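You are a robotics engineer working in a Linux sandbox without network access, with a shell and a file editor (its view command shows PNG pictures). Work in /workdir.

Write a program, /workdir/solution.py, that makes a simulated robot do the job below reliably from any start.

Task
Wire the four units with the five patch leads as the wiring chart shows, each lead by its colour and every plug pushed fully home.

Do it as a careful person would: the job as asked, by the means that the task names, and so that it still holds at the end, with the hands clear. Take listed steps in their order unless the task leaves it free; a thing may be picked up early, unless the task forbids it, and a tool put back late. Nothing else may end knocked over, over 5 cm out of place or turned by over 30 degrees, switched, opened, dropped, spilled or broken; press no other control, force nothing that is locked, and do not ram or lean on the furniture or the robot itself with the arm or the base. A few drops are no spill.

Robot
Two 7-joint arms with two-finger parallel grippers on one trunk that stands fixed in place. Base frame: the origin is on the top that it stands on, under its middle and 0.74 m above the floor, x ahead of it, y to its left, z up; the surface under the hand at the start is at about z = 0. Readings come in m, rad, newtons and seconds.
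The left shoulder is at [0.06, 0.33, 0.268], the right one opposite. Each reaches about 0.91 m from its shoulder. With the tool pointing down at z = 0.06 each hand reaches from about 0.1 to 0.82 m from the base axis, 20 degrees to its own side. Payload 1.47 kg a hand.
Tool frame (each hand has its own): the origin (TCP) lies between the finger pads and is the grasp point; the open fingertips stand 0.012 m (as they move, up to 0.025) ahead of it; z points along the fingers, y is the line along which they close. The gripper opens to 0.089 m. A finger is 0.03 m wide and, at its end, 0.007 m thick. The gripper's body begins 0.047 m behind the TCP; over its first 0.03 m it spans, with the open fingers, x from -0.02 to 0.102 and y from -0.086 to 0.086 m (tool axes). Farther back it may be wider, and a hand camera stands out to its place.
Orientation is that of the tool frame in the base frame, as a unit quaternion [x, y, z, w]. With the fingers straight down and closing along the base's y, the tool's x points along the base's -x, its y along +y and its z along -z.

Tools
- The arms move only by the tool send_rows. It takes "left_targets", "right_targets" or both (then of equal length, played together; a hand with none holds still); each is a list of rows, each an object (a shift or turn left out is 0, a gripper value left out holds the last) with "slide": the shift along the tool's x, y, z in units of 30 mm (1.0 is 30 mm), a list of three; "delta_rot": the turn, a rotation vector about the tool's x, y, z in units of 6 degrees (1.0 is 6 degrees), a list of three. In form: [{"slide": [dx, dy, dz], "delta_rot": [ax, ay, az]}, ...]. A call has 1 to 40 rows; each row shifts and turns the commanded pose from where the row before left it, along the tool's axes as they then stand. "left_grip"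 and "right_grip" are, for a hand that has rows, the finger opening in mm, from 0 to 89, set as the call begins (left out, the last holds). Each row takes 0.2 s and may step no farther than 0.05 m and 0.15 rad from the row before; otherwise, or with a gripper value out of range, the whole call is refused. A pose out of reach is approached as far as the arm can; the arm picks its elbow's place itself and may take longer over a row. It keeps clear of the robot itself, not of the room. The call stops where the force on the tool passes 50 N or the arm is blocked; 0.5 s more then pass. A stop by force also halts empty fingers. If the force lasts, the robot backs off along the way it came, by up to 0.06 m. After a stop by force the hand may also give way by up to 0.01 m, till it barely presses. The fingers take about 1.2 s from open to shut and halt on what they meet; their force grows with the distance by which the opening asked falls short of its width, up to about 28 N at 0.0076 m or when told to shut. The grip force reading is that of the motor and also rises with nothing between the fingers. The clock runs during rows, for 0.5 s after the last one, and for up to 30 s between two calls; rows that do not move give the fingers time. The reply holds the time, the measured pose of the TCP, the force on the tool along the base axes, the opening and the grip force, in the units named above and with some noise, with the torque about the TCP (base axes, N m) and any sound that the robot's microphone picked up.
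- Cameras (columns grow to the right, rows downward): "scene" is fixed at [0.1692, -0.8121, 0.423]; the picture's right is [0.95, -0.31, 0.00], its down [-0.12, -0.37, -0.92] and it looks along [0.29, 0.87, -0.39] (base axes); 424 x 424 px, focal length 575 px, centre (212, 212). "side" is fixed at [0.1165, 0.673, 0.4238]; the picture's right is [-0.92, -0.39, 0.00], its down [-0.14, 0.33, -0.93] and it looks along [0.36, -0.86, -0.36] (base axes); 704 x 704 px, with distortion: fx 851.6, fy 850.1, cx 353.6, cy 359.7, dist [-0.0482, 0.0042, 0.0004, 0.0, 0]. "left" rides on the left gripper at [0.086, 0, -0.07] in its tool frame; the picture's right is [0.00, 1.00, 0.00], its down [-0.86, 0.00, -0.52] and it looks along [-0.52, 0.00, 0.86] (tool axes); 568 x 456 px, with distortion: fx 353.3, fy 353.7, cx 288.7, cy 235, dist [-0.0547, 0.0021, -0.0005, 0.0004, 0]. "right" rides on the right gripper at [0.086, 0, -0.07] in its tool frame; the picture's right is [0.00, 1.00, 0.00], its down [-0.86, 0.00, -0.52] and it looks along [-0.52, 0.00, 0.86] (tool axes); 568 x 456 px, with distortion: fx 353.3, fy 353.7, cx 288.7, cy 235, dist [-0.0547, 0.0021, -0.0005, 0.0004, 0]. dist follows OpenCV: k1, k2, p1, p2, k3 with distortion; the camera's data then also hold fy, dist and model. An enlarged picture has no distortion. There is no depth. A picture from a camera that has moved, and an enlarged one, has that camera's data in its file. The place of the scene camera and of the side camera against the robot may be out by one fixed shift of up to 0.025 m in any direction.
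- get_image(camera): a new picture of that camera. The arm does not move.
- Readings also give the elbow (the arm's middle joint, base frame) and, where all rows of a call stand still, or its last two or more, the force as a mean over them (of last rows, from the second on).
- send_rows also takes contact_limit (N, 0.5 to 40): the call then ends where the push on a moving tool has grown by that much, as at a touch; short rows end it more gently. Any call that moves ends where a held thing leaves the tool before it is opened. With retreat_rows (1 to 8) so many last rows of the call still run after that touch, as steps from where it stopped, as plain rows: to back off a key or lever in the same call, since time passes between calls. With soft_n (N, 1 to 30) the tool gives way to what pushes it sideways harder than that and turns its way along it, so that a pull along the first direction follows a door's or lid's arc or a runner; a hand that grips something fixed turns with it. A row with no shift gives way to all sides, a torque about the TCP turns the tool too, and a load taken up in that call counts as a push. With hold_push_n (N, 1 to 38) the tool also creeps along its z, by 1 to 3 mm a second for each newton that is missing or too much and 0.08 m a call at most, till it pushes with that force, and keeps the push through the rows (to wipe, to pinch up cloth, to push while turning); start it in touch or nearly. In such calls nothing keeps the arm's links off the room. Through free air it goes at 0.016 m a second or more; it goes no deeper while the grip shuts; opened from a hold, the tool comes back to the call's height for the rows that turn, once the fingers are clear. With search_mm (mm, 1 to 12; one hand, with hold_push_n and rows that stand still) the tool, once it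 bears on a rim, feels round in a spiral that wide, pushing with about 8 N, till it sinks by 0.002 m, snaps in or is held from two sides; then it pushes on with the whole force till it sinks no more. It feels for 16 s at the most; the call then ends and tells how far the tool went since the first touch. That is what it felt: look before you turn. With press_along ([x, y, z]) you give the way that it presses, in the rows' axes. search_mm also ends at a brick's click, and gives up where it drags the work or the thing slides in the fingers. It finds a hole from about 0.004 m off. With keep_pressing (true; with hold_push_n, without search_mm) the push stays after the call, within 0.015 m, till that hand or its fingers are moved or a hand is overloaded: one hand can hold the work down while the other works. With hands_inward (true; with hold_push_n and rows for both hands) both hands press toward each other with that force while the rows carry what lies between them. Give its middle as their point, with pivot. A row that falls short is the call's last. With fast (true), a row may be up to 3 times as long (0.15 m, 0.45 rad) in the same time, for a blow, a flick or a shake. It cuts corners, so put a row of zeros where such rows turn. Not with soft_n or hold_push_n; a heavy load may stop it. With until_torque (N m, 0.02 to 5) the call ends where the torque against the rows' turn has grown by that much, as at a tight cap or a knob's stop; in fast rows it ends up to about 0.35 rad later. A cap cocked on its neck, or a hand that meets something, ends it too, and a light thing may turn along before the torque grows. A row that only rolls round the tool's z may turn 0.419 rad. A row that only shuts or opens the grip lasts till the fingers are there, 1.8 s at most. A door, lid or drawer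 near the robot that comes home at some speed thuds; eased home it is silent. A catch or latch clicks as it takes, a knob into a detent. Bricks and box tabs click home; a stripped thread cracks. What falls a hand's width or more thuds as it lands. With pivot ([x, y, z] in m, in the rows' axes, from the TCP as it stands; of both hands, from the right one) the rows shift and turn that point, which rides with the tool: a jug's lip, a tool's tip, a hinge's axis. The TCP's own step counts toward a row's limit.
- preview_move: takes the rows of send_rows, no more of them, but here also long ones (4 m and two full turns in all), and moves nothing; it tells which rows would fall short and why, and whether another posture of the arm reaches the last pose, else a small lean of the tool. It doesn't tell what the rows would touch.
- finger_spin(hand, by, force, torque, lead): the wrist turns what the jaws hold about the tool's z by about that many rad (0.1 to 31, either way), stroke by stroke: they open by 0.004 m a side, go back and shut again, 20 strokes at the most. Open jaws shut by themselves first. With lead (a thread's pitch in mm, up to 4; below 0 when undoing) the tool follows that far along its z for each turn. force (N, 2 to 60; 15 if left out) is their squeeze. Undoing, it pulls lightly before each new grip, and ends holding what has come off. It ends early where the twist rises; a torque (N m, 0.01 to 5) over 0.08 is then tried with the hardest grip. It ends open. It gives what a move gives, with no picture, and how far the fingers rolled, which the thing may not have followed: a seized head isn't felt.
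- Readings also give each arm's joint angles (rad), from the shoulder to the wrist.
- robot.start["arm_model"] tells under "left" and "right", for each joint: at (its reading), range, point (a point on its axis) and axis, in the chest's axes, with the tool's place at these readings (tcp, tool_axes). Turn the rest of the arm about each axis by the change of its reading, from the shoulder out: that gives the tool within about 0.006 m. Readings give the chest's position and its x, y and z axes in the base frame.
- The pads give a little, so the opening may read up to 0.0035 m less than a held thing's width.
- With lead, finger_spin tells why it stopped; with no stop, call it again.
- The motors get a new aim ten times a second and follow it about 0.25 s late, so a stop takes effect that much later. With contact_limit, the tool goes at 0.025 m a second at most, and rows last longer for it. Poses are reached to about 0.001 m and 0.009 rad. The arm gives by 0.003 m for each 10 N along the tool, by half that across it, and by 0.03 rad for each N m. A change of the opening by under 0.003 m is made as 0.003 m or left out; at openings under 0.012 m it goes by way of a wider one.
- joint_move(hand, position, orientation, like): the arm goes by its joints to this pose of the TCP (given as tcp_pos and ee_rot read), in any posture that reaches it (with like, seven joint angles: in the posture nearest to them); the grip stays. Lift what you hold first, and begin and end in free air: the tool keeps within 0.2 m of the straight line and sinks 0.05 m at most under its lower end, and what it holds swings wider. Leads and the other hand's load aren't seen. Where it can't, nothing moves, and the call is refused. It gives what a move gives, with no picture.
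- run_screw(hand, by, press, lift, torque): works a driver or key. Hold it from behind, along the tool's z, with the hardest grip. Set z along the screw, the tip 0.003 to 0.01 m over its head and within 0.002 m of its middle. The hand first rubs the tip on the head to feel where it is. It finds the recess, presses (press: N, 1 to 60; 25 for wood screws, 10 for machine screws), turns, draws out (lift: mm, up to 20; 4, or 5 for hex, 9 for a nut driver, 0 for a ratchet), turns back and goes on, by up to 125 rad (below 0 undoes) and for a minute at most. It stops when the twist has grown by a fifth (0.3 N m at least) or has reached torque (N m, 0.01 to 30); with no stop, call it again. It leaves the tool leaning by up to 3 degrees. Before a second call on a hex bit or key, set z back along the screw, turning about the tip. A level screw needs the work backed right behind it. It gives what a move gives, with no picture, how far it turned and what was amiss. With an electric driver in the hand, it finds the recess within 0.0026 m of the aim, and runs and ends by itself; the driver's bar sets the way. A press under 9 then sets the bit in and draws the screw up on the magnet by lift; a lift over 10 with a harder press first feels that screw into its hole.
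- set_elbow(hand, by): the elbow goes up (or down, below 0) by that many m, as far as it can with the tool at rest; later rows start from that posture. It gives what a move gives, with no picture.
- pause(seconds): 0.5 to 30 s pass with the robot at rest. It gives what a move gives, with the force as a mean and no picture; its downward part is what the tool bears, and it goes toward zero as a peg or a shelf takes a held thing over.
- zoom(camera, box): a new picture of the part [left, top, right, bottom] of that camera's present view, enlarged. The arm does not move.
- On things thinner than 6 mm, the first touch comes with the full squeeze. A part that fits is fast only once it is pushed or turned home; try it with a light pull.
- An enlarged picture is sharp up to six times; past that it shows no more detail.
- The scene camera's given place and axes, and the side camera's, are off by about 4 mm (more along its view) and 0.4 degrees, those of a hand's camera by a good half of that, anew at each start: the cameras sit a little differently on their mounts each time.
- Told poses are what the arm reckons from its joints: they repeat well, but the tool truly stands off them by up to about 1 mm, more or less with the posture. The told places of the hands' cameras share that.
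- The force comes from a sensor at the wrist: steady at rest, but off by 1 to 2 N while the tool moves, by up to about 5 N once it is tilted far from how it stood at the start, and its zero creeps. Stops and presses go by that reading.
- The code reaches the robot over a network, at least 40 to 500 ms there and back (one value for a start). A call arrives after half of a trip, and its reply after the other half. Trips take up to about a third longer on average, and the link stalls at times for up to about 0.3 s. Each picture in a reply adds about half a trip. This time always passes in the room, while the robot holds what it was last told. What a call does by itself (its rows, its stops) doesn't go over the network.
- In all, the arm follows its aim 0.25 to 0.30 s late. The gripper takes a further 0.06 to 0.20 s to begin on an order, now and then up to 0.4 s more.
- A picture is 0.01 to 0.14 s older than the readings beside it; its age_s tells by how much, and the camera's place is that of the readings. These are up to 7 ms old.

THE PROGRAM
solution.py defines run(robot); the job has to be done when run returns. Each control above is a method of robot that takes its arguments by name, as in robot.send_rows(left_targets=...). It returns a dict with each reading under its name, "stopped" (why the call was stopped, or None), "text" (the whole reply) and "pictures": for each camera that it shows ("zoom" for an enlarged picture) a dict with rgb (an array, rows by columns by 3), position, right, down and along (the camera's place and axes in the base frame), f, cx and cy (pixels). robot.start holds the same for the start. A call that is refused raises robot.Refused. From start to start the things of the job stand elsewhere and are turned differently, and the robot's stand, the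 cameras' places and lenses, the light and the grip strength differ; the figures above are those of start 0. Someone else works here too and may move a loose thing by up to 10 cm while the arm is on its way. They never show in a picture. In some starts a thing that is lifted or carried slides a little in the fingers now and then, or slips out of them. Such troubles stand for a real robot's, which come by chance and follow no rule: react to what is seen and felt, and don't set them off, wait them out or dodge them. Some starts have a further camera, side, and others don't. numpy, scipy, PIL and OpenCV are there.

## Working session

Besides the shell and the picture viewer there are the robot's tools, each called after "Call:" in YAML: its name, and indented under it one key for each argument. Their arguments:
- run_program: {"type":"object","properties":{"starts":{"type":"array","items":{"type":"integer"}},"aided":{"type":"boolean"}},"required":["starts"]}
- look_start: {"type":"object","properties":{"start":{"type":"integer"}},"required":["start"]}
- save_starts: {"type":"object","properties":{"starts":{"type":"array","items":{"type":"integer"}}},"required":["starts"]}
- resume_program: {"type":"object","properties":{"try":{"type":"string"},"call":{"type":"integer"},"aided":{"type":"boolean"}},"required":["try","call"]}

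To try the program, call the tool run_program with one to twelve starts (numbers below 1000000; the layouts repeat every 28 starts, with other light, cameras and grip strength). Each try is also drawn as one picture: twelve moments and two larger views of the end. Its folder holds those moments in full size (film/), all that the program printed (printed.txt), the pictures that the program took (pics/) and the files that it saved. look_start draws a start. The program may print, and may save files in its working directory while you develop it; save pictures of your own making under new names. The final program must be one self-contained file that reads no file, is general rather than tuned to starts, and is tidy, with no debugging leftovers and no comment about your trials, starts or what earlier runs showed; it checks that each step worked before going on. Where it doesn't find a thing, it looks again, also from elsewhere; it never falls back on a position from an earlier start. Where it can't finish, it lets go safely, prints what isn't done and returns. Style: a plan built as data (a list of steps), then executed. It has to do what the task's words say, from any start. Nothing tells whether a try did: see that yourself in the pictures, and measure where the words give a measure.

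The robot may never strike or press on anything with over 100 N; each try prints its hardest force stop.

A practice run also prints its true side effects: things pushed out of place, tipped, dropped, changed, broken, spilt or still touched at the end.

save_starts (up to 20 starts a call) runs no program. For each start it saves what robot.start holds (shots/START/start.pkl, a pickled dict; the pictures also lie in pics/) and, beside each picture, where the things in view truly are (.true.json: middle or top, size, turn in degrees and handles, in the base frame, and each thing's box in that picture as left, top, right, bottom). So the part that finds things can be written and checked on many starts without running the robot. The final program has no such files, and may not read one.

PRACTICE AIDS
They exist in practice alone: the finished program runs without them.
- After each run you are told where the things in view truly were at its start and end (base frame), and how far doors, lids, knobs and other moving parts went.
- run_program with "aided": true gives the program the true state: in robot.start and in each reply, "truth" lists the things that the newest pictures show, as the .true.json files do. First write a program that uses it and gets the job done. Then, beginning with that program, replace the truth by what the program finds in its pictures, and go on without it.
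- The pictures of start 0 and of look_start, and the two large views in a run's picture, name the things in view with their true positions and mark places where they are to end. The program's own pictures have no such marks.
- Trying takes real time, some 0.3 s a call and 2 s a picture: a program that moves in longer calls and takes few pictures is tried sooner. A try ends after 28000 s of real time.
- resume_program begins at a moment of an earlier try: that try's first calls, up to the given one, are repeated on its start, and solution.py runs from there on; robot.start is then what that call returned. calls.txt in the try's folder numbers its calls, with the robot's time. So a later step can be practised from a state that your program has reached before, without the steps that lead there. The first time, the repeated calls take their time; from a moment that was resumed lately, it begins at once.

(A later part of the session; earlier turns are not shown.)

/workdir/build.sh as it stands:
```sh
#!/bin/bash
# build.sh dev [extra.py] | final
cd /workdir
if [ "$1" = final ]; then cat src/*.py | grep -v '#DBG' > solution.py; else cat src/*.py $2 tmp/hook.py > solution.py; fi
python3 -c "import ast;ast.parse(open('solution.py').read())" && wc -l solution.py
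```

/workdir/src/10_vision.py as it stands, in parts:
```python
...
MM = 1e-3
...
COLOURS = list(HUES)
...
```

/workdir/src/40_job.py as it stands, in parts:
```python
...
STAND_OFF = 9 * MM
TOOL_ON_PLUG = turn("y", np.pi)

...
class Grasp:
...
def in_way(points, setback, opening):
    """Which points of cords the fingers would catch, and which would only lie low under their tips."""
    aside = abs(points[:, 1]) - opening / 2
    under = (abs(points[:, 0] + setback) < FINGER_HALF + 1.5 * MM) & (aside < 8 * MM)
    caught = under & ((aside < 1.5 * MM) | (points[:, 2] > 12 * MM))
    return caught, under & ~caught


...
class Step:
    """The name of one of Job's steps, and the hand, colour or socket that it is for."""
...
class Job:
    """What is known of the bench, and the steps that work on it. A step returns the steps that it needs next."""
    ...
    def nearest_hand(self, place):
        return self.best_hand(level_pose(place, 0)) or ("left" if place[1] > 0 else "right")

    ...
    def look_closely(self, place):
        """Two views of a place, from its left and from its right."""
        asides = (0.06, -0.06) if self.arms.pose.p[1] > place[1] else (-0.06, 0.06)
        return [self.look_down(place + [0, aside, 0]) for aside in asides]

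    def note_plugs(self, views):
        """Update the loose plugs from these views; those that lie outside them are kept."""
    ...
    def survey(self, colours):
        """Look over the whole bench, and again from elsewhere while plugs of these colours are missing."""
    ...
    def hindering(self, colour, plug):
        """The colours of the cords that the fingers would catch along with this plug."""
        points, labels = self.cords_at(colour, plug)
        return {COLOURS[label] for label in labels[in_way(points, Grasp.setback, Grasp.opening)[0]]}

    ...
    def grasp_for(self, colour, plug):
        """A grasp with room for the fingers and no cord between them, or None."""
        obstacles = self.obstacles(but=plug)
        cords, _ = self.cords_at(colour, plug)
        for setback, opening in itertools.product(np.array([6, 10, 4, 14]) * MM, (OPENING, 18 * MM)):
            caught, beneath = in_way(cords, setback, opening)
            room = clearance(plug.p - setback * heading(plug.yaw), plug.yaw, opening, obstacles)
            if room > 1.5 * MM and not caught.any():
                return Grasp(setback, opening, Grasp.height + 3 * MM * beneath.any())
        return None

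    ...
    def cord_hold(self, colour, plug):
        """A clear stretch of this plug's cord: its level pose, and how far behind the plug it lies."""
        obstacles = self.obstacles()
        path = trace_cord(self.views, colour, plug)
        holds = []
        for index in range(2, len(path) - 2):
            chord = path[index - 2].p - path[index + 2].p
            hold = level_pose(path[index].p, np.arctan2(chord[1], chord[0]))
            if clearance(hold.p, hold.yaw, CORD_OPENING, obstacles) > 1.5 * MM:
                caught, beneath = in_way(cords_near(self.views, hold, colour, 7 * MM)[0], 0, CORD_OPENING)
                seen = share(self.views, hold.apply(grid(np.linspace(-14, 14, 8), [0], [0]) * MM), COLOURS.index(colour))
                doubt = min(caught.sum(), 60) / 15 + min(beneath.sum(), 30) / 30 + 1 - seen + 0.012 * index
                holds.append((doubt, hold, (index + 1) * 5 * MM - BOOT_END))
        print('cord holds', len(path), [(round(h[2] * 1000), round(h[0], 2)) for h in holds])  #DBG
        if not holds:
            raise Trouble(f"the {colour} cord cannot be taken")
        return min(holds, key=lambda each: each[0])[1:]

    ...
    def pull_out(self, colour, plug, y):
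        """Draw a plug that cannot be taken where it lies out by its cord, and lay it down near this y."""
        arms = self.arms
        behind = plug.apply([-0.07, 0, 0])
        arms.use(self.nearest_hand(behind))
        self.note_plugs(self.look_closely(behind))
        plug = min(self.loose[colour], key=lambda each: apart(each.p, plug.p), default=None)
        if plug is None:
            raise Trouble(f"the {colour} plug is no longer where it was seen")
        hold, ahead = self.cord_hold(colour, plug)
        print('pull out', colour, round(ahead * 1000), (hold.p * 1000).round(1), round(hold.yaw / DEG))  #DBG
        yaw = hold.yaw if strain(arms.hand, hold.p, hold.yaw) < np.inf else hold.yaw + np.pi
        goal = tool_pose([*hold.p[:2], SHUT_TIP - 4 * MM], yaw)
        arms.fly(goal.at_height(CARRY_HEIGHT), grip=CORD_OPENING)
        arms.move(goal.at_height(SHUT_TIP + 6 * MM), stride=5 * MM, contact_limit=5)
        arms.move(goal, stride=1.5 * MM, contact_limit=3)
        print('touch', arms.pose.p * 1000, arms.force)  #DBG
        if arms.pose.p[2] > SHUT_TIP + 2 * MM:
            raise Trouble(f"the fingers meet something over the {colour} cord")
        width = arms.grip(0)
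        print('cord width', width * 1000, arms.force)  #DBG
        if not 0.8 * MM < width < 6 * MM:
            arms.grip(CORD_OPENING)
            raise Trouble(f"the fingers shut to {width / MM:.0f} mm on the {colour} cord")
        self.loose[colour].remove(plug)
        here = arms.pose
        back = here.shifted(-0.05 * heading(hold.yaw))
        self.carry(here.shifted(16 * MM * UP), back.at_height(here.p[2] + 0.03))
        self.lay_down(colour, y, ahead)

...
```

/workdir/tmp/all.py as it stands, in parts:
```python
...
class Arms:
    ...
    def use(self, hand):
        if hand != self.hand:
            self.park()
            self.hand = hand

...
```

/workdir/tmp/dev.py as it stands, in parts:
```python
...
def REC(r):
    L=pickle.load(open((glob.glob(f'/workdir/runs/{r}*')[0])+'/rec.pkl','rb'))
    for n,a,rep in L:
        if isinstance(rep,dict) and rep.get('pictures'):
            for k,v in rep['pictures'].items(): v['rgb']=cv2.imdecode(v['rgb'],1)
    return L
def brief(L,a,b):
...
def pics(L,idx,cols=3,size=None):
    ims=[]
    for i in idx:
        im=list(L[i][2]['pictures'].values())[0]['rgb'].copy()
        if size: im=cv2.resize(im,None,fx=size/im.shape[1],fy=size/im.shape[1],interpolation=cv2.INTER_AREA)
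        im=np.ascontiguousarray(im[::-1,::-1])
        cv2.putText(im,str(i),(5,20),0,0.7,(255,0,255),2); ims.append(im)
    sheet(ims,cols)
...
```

View /workdir/tmp/a.png

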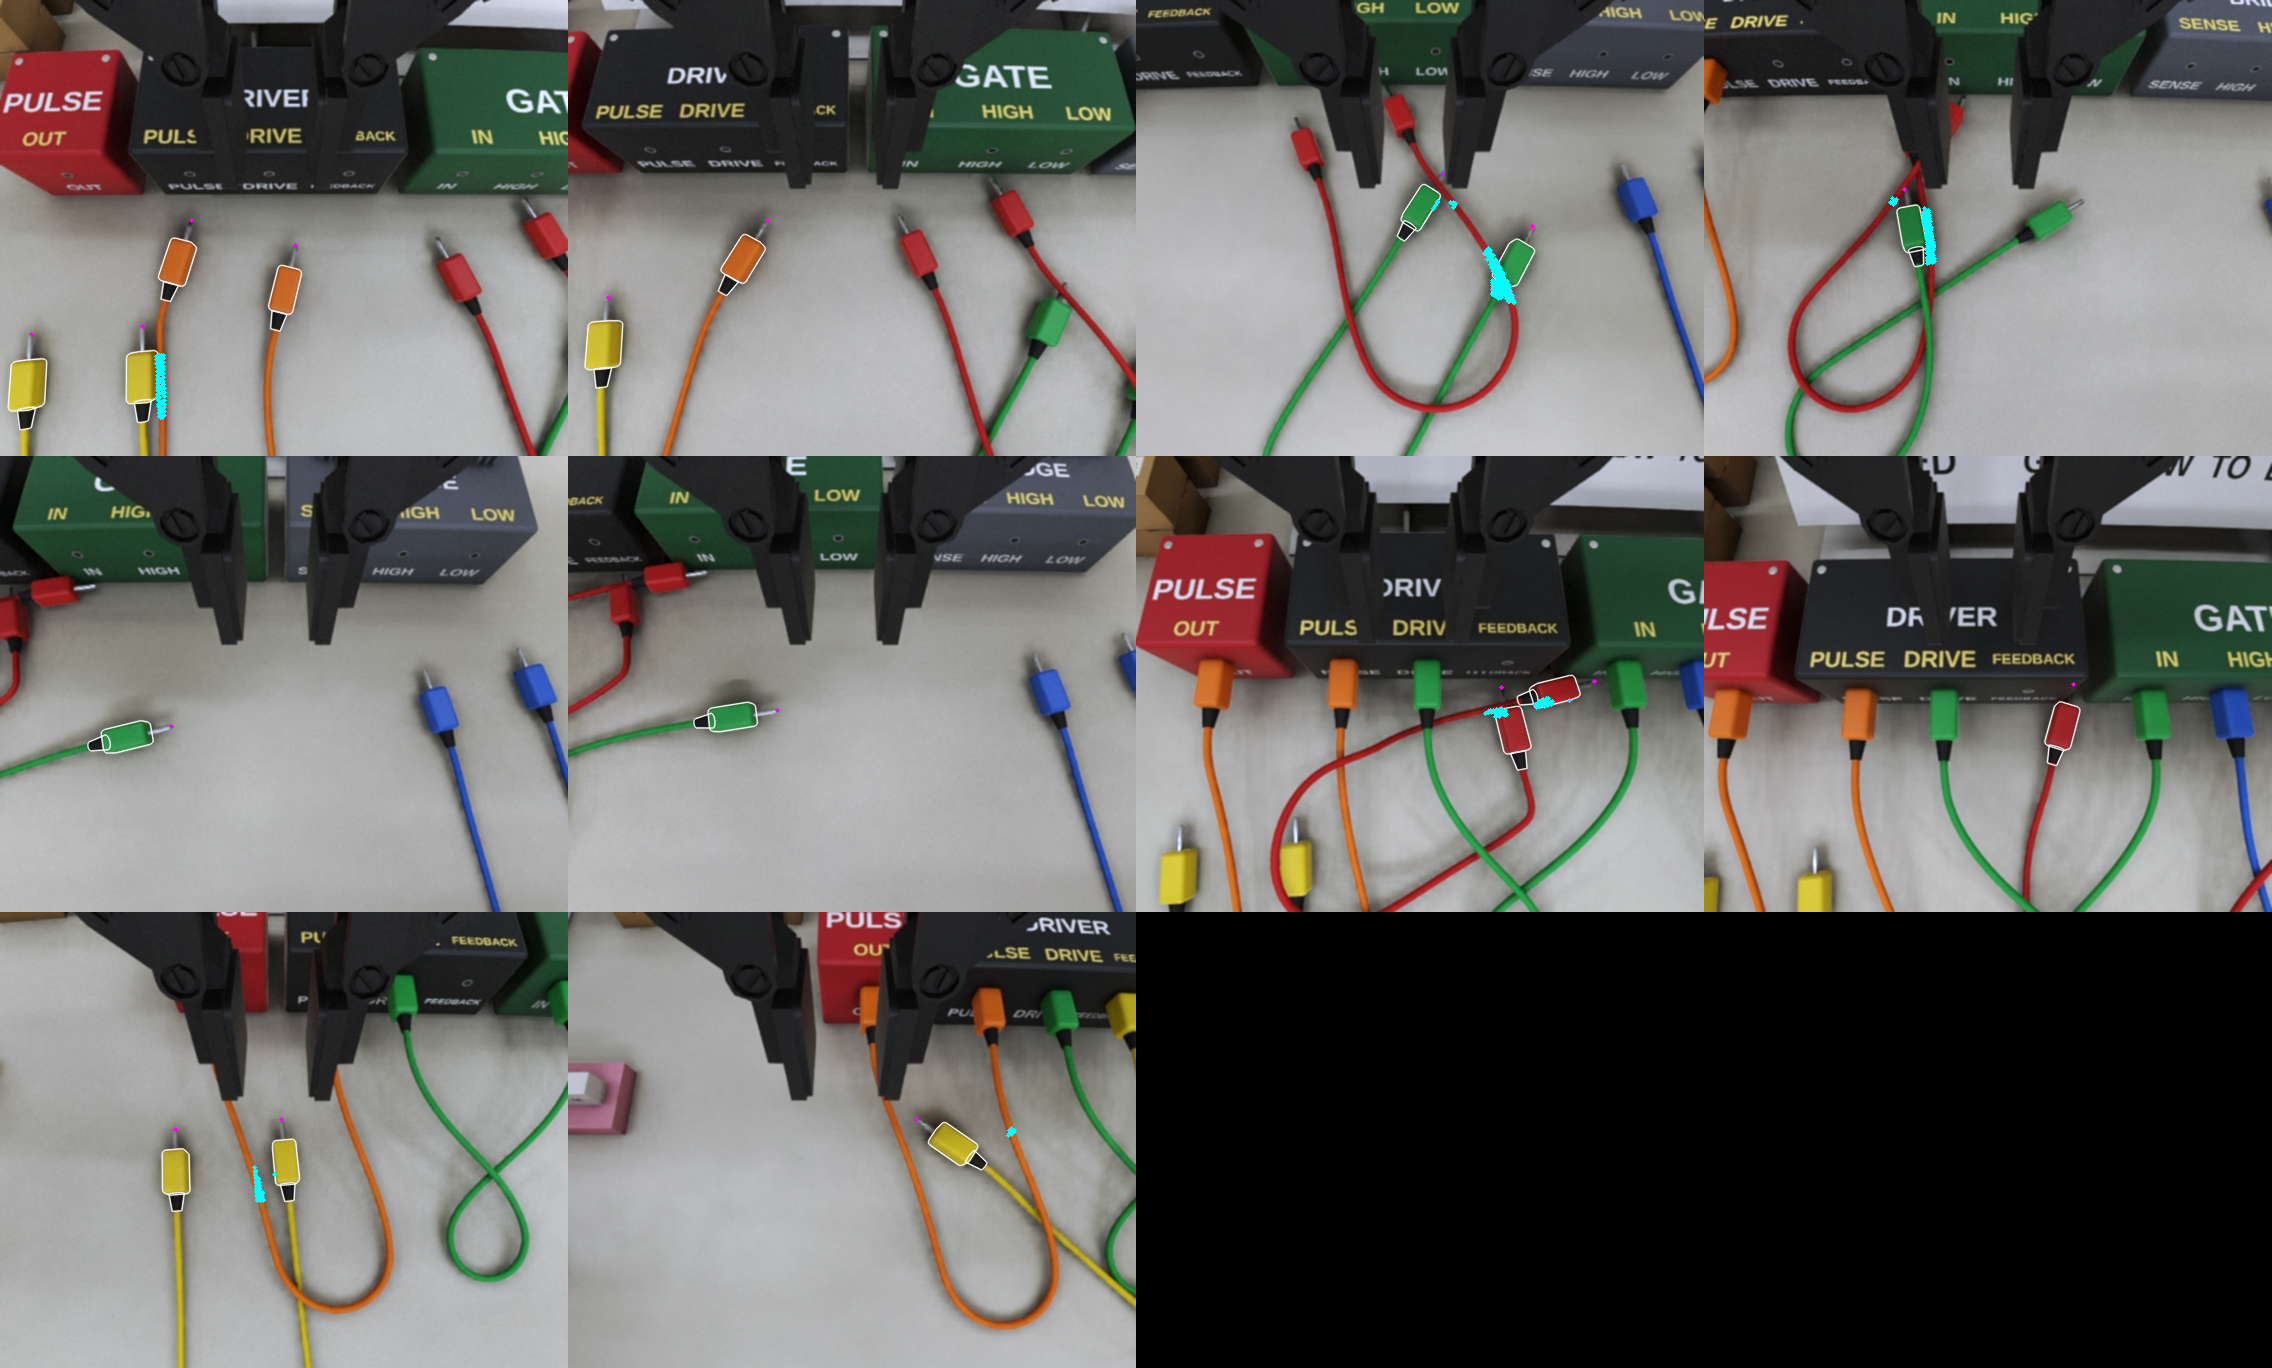

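```bash
cd /workdir && python3 - <<'EOF'
p='/workdir/src/40_job.py'; s=open(p).read()
s=s.replace('''        return {COLOURS[label] for label in labels[in_way(points, Grasp.setback, Grasp.opening)[0]]}''','''        counts = Counter(labels[in_way(points, Grasp.setback, Grasp.opening)[0]])
        return {COLOURS[label] for label, count in counts.items() if count > STRAY_POINTS}''')
s=s.replace('''            if room > 1.5 * MM and not caught.any():
                return Grasp(setback, opening, Grasp.height + 3 * MM * beneath.any())''','''            if room > 1.5 * MM and caught.sum() <= STRAY_POINTS:
                return Grasp(setback, opening, Grasp.height + 3 * MM * (beneath.sum() > 2))''')
s=s.replace('''TOOL_ON_PLUG =''','''STRAY_POINTS = 10
TOOL_ON_PLUG =''')
open(p,'w').write(s)
EOF
cat > tmp/x_pull.py <<'EOF'

def _pull(self, step):
    colour, k = step.subject
    self.views and None
    plug = sorted(self.loose[colour], key=lambda p: p.p[1])[k]
    self.arms.use(self.nearest_hand(plug.p))
    step.tries = TRIES - 1 if step.tries < 2 else TRIES
    self.pull_out(colour, plug, np.clip(plug.p[1], -0.25, 0.1))
    self.note_plugs(self.look_closely(self.loose[colour][-1].p))
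def _survey(self, step): self.survey(COLOURS)
Job.pull = _pull; Job.sv = _survey
def make_plan():
    return [Step("calibrate", "right", vital=True), Step("calibrate", "left", vital=True), Step("find_units", vital=True),
            Step("read_chart", vital=True), Step("sv"), Step("pull", ("blue", 0)), Step("pull", ("green", 0)), Step("pull", ("orange", 1)), Step("pull", ("red", 0))]
EOF
./build.sh dev tmp/x_pull.py
```

```text
1327 solution.py
```

Call:
run_program:
  starts: [0]

```text
start 0: the program ran to its end; ended at 222 s after 110 calls; force stops 0; side effects: none; picture: runs/011_start0/film.png
truly, at the start (base frame, m): orange patch lead middle [0.298, 0.093, 0.003]; orange patch plug middle [0.419, 0.118, 0.007], turned -104.0 degrees; orange patch plug middle [0.403, 0.054, 0.007], turned -104.0 degrees; green patch lead middle [0.254, -0.092, 0.003]; green patch plug middle [0.368, -0.124, 0.007], turned -122.0 degrees; green patch plug middle [0.333, -0.18, 0.007], turned -122.0 degrees; yellow patch lead middle [0.238, 0.158, 0.003]; yellow patch plug middle [0.349, 0.201, 0.007], turned -85.0 degrees; yellow patch plug middle [0.355, 0.135, 0.007], turned -85.0 degrees; blue patch lead middle [0.27, -0.319, 0.003]; blue patch plug middle [0.374, -0.262, 0.007], turned -77.0 degrees; blue patch plug middle [0.389, -0.326, 0.007], turned -77.0 degrees; red patch lead middle [0.318, -0.121, 0.009]; red patch plug middle [0.409, -0.046, 0.007], turned -67.0 degrees; red patch plug middle [0.434, -0.107, 0.007], turned -67.0 degrees; wiring chart middle [0.647, -0.05, 0.148], turned -90.0 degrees
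truly, at the end (base frame, m): orange patch lead middle [0.217, 0.108, 0.003]; orange patch plug middle [0.33, 0.116, 0.007], turned -116.0 degrees; orange patch plug middle [0.326, 0.075, 0.007], turned -107.0 degrees; green patch lead middle [0.23, -0.115, 0.003]; green patch plug middle [0.35, -0.105, 0.007], turned -101.0 degrees; green patch plug middle [0.335, -0.162, 0.007], turned -95.0 degrees; yellow patch lead middle [0.181, 0.189, 0.003]; yellow patch plug middle [0.314, 0.194, 0.007], turned -97.0 degrees; yellow patch plug middle [0.269, 0.148, 0.007], turned -81.0 degrees; blue patch lead middle [0.25, -0.268, 0.003]; blue patch plug middle [0.366, -0.255, 0.007], turned -95.0 degrees; blue patch plug middle [0.362, -0.29, 0.007], turned -89.0 degrees; red patch lead middle [0.231, -0.068, 0.007]; red patch plug middle [0.329, -0.06, 0.007], turned 107.0 degrees; red patch plug middle [0.33, -0.118, 0.01], turned 49.0 degrees; brass thumb nut middle [0.297, 0.379, 0.009], turned -90.0 degrees
332 -160 6.8 -4) blue:(358 -289 6.4 -0),(362 -254 6.1 -6)
[70] == pull  1 132.8
[75] loose red:(379 -61 6.5 18),(404 -108 6.9 22) orange:(415 120 7.2 -15),(399 56 6.3 -14) yellow:(346 201 6.5 5),(352 135 6.1 5) green:(347 -109 6.6 -5),(332 -160 6.8 -4) blue:(358 -289 6.4 -0),(362 -254 6.1 -6)
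[75] cord holds 30 [(108, np.float64(4.53)), (113, np.float64(4.37)), (118, np.float64(4.25)), (123, np.float64(4.23)), (128, np.float64(4.24)), (133, np.float64(4.25)), (138, np.float64(4.26)), (143, np.float64(4.28)), (148, np.float64(4.29)), (153, np.float64(4.3)), (158, np.float64(4.31)), (163, np.float64(4.32))]
[75] pull out orange 123 [292.8 122.3   2. ] 1
[78] touch [293.  122.8  25.4] [0.3 0.4 0.2]
[79] cord width 5.8999999999999995 [ 0.1  0.3 -0.3]
[82] lay down at [0.33  0.14  0.007] 0.005
[89] loose red:(380 -61 6.7 20),(404 -107 7.3 22) orange:(324 76 6.0 -17),(327 118 6.1 -26) yellow:(266 148 6.3 9),(311 195 6.2 -8) green:(347 -109 6.6 -5),(332 -160 6.8 -4) blue:(358 -289 6.4 -0),(362 -254 6.1 -6)
[89] == pull  1 175.7
[94] loose red:(379 -61 6.6 20),(404 -107 6.6 22) orange:(322 76 6.6 -15),(327 118 6.1 -26) yellow:(266 148 6.3 9),(311 195 6.2 -8) green:(347 -109 6.6 -7),(332 -160 6.4 -4) blue:(358 -289 6.8 0),(362 -254 5.5 -6)
[94] cord holds 31 [(128, np.float64(3.91)), (133, np.float64(2.72)), (138, np.float64(1.46)), (143, np.float64(1.11)), (148, np.float64(0.48)), (153, np.float64(0.3)), (158, np.float64(0.31)), (163, np.float64(0.32)), (168, np.float64(0.37))]
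[94] pull out red 153 [ 268.2 -175.    10. ] 3
[97] touch [ 268.  -174.9   25.5] [-0.7  0.1  0.7]
[98] cord width 2.7 [-0.3  0.2  0.3]
[101] lay down at [ 0.36  -0.027  0.007] 0.008
[108] loose red:(325 -60 6.3 18),(327 -115 9.5 -42) orange:(326 117 6.6 -27),(323 76 6.8 -17) yellow:(310 194 7.0 -7),(266 148 6.3 9) green:(331 -161 6.6 -5),(346 -104 6.0 -11) blue:(362 -253 6.3 -6),(358 -289 6.8 0)
[110] Not done: the orange plug in socket 1 from the left.
[110] Not done: the orange plug in socket 2 from the left.
[110] Not done: the green plug in socket 3 from the left.
[110] Not done: the yellow plug in socket 4 from the left.
[110] Not done: the green plug in socket 5 from the left.
[110] Not done: the blue plug in socket 6 from the left.
[110] Not done: the red plug in socket 7 from the left.
[110] Not done: the yellow plug in socket 8 from the left.
[110] Not done: the blue plug in socket 9 from the left.
[110] Not done: the red plug in socket 10 from the left.
real 231 cpu 8 pictures 33
```

```bash
cd /workdir && sed -i 's/(round(h\[2\] \* 1000), round(h\[0\], 2))/(round(h[2] * 1000), float(round(h[0], 2)))/' src/40_job.py; cut -c1-420 runs/011_start0/printed.txt | head -24; cat > tmp/t10.py <<'EOF'
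exec(open('/workdir/tmp/dev.py').read())
L=REC('011'); brief(L,33,70); idx=[i for i,e in enumerate(L) if e[0]=='get_image' and i>33]; print(idx); pics(L,idx,5,380)
EOF
python3 tmp/t10.py
```

```text
[0] == calibrate right 1 0.0
[6] == calibrate left 1 10.7
[13] == find_units  1 25.7
[24] mounts {'right': array([-0.2, -0.5, -2. ]), 'left': array([-0.2, -0.9, -2.2])}
[24] rack [460.1 459. ] [ 178.5  108.4   64.3   20.3  -43.7  -87.7 -131.6 -195.5 -239.5 -283.4]
[24] == read_chart  1 40.2
[26] == sv  1 42.9
[33] loose red:(430 -108 5.8 22),(405 -47 6.2 22) orange:(398 56 6.6 -14),(414 119 6.5 -14) yellow:(351 135 6.5 5),(345 200 6.9 5) green:(364 -122 6.2 -34),(329 -178 5.9 -32) blue:(385 -327 6.9 13),(370 -262 5.3 13)
[33] == pull  1 55.0
[38] loose red:(430 -108 6.6 24),(405 -47 6.2 22) orange:(398 56 6.6 -14),(414 119 6.5 -14) yellow:(351 135 6.5 5),(345 200 6.9 5) green:(365 -122 6.1 -30),(329 -178 6.8 -31) blue:(371 -262 6.4 14),(385 -326 6.5 14)
[38] cord holds 30 [(43, np.float64(0.04)), (48, np.float64(0.05)), (53, np.float64(0.06)), (58, np.float64(0.07)), (63, np.float64(0.08)), (68, np.float64(0.1)), (73, np.float64(0.11)), (78, np.float64(0.12)), (83, np.float64(0.13)), (88, np.float64(0.14)), (93, np.float64(0.16)), (98, np.float64(0.17)), (103, np.float64(0.18)), (108, np.float64(0.19)), (113, np.float64(0.2)), (118, np.float64(0.22)), (123, np.float
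[38] pull out blue 43 [ 343.6 -336.3    2. ] 14
[41] touch [ 344.2 -336.2   25.4] [-0.1  0.1  0.3]
[42] cord width 3.1 [ 0.1  0.2 -0.1]
[45] lay down at [ 0.36  -0.29   0.007] 0.004
[52] loose red:(430 -108 6.7 24),(405 -47 7.0 23) orange:(398 56 6.6 -14),(414 119 6.5 -14) yellow:(351 135 6.5 5),(345 200 6.9 5) green:(365 -122 6.3 -32),(329 -178 6.8 -31) blue:(358 -289 6.7 1),(362 -254 6.9 -5)
[52] == pull  1 94.9
[56] loose red:(405 -47 6.4 24),(430 -108 6.7 24) orange:(397 54 7.5 -12),(414 118 7.3 -13) yellow:(351 135 6.5 5),(345 200 6.9 5) green:(364 -122 6.3 -29),(329 -178 6.8 -33) blue:(358 -289 6.6 -0),(362 -254 6.5 -6)
[56] cord holds 31 [(43, np.float64(4.1)), (48, np.float64(0.41)), (53, np.float64(0.06)), (58, np.float64(0.07)), (63, np.float64(0.45)), (68, np.float64(1.76)), (73, np.float64(4.77)), (78, np.float64(5.24)), (83, np.float64(5.26)), (88, np.float64(5.39)), (93, np.float64(5.41)), (98, np.float64(5.42)), (103, np.float64(5.3)), (108, np.float64(5.18)), (113, np.float64(5.17)), (118, np.float64(0.22)), (123, np.float
[56] pull out green 53 [ 283.9 -150.2    2. ] -31
[59] touch [ 283.8 -150.    25.4] [-0.4 -0.1  0.5]
[60] cord width 3.5 [-0.2  0.   0.1]
[63] lay down at [ 0.33  -0.148  0.007] 0.058
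[70] loose red:(379 -61 6.6 21),(404 -108 7.7 21) orange:(398 55 7.1 -12),(414 118 7.3 -13) yellow:(351 135 6.5 5),(345 200 6.9 5) green:(347 -109 6.6 -5),(332 -160 6.8 -4) blue:(358 -289 6.4 -0),(362 -254 6.1 -6)
33 get_image {'camera': 'left'}
34 58.4 {'left_targets': 7} [269.7 379.8 249.3] yaw 0.3 tilt 0.3 F [0.2, -0.3, -0.2] w 88.9  
35 60.2 {'right_targets': 6, 'right_grip': 22.0} [ 347.5 -402.3  124.8] yaw 0.2 tilt -14.8 F [-0.2, -0.1, -0.1] w 21.5  
36 get_image {'camera': 'right'}
37 62.3 {'right_targets': 5, 'right_grip': 22.0} [ 346.9 -282.2  126.2] yaw 0.1 tilt -15.1 F [0.0, 0.1, -0.1] w 21.5  
38 get_image {'camera': 'right'}
39 65.2 {'right_targets': 7, 'right_grip': 16.0} [ 342.9 -336.2   85. ] yaw 13.8 tilt -0.1 F [-0.2, 0.2, -0.2] w 15.6  
40 68.1 {'right_targets': 11, 'contact_limit': 5} [ 344.8 -335.6   31.1] yaw 13.8 tilt -0.1 F [0.1, 0.2, 0.0] w 15.6  
41 69.9 {'right_targets': 7, 'contact_limit': 3} [ 344.2 -336.2   25.4] yaw 13.8 tilt -0.1 F [-0.1, 0.1, 0.3] w 15.6  stopped in row 6 (right hand): the force on the tool changed by as muc
42 71.5 {'right_targets': 1, 'right_grip': 0.0} [ 344.3 -336.3   25.3] yaw 13.8 tilt -0.1 F [0.1, 0.2, -0.1] w 3.1  
43 75.6 {'right_targets': 6, 'contact_limit': 5} [ 295.2 -348.8   54.8] yaw 13.6 tilt 0.2 F [-0.1, 0.0, -0.7] w 3.1  
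44 82.4 {'right_targets': 10, 'contact_limit': 5} [ 346.2 -249.8   85.3] yaw 0.3 tilt -0.0 F [-0.1, 0.1, -0.3] w 3.1  
45 get_image {'camera': 'right'}
46 85.9 {'right_targets': 5, 'contact_limit': 5} [ 316.6 -288.9   84.6] yaw -0.0 tilt 0.0 F [0.0, 0.3, -0.2] w 3.1  
47 89.0 {'right_targets': 12, 'contact_limit': 4} [ 316.1 -289.6   28.5] yaw 0.0 tilt 0.1 F [-0.1, 0.0, -0.2] w 3.1  
48 90.3 {'right_targets': 1, 'right_grip': 22.0} [ 316.2 -289.6   28.6] yaw 0.0 tilt 0.1 F [-0.1, -0.1, 0.0] w 21.8  
49 92.7 {'right_targets': 8, 'right_grip': 22.0} [ 390.5 -229.3  124.4] yaw -0.1 tilt -15.3 F [-0.5, 0.0, -0.1] w 21.8  
50 get_image {'camera': 'right'}
51 94.9 {'right_targets': 6, 'right_grip': 22.0} [ 389.  -350.5  125.3] yaw -0.1 tilt -15.1 F [0.0, 0.3, -0.3] w 21.8  
52 get_image {'camera': 'right'}
53 97.8 {'right_targets': 7, 'right_grip': 22.0} [ 298.8 -201.4  124.8] yaw 0.2 tilt -14.8 F [-0.1, 0.1, 0.0] w 21.8  
54 get_image {'camera': 'right'}
55 99.9 {'right_targets': 5, 'right_grip': 22.0} [300.4 -82.3 124.5] yaw -0.1 tilt -14.8 F [-0.3, -0.1, -0.2] w 21.8  
56 get_image {'camera': 'right'}
57 103.2 {'right_targets': 9, 'right_grip': 16.0} [ 283.9 -150.6   85.6] yaw -31.1 tilt 0.0 F [-0.2, -0.1, 0.0] w 16.0  
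58 106.1 {'right_targets': 11, 'contact_limit': 5} [ 284.  -150.1   30.5] yaw -31.1 tilt -0.1 F [-0.1, -0.1, 0.2] w 16.0  
59 108.0 {'right_targets': 7, 'contact_limit': 3} [ 283.8 -150.    25.4] yaw -31.1 tilt -0.1 F [-0.4, -0.1, 0.5] w 16.0  stopped in row 6 (right hand): the force on the tool changed by as muc
60 109.3 {'right_targets': 1, 'right_grip': 0.0} [ 283.8 -150.    25.3] yaw -31.1 tilt -0.1 F [-0.2, 0.0, 0.1] w 3.5  
61 113.2 {'right_targets': 6, 'contact_limit': 5} [ 240.7 -124.8   54.7] yaw -31.5 tilt 0.0 F [-0.1, -0.1, -0.2] w 3.5  
62 119.8 {'right_targets': 10, 'contact_limit': 5} [ 336.4 -178.    85.3] yaw -0.1 tilt 0.1 F [-0.4, 0.0, -0.1] w 3.5  
63 get_image {'camera': 'right'}
64 124.0 {'right_targets': 6, 'contact_limit': 5} [ 276.8 -147.6   85. ] yaw 0.3 tilt 0.1 F [0.0, 0.0, -0.1] w 3.5  
65 127.1 {'right_targets': 12, 'contact_limit': 4} [ 276.7 -147.8   28.9] yaw 0.3 tilt 0.1 F [-0.2, 0.0, -0.1] w 3.5  
66 128.4 {'right_targets': 1, 'right_grip': 22.0} [ 276.7 -147.7   29. ] yaw 0.2 tilt -0.1 F [-0.3, 0.0, 0.0] w 21.5  
67 130.7 {'right_targets': 8, 'right_grip': 22.0} [358.9 -88.1 124.6] yaw -0.0 tilt -15.1 F [-0.3, 0.0, 0.0] w 21.5  
68 get_image {'camera': 'right'}
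69 132.8 {'right_targets': 5, 'right_grip': 22.0} [ 359.8 -208.1  125.2] yaw 0.1 tilt -14.9 F [-0.5, 0.2, 0.3] w 21.5  
70 get_image {'camera': 'right'}
[36, 38, 45, 50, 52, 54, 56, 63, 68, 70, 73, 75, 82, 87, 89, 92, 94, 101, 106, 108]
```

View /workdir/tmp/a.png

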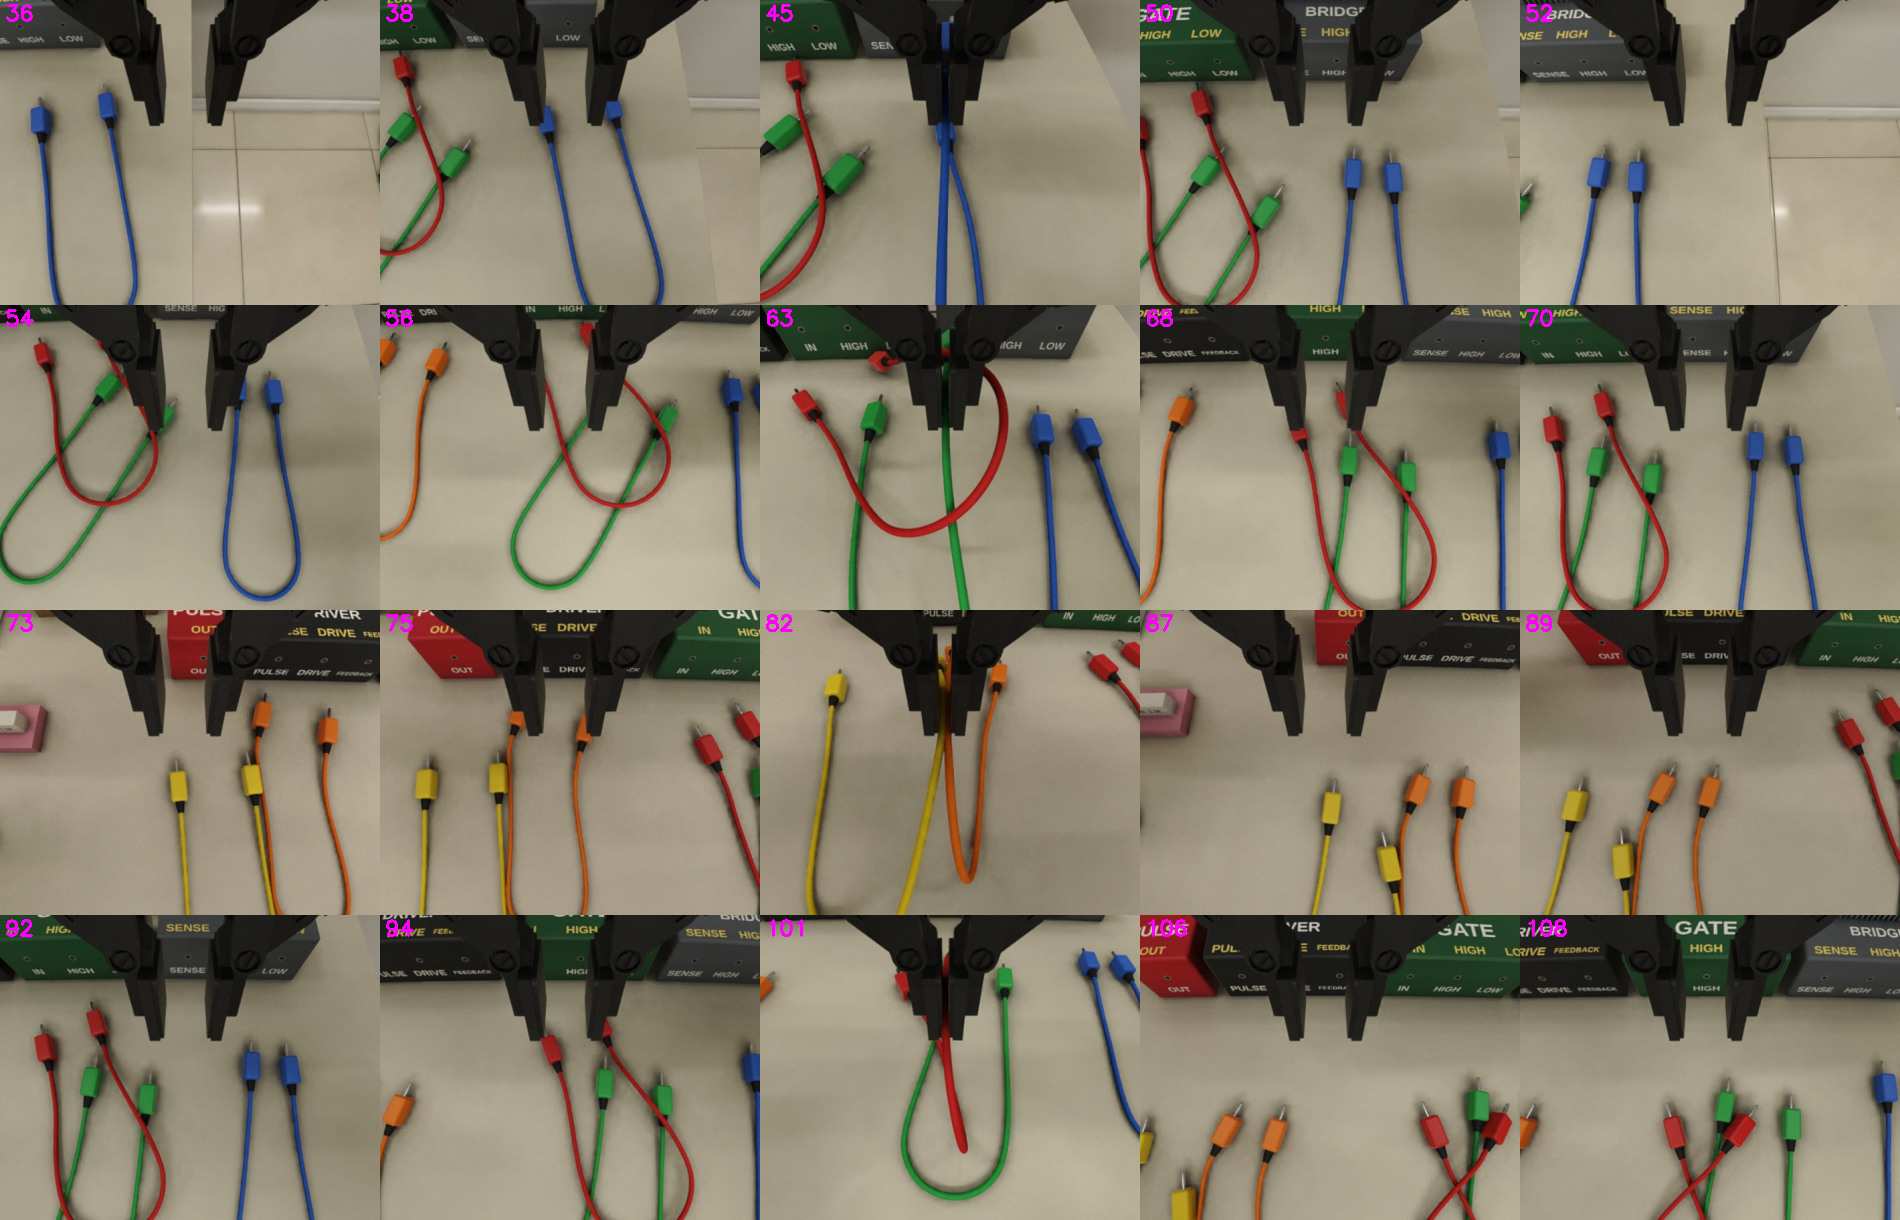

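```bash
cd /workdir && sed -i 's/if not 0.8 \* MM < width < 6 \* MM:/if not 0.8 * MM < width < 4.6 * MM:/' src/40_job.py && ./build.sh dev
```

```text
1313 solution.py
```

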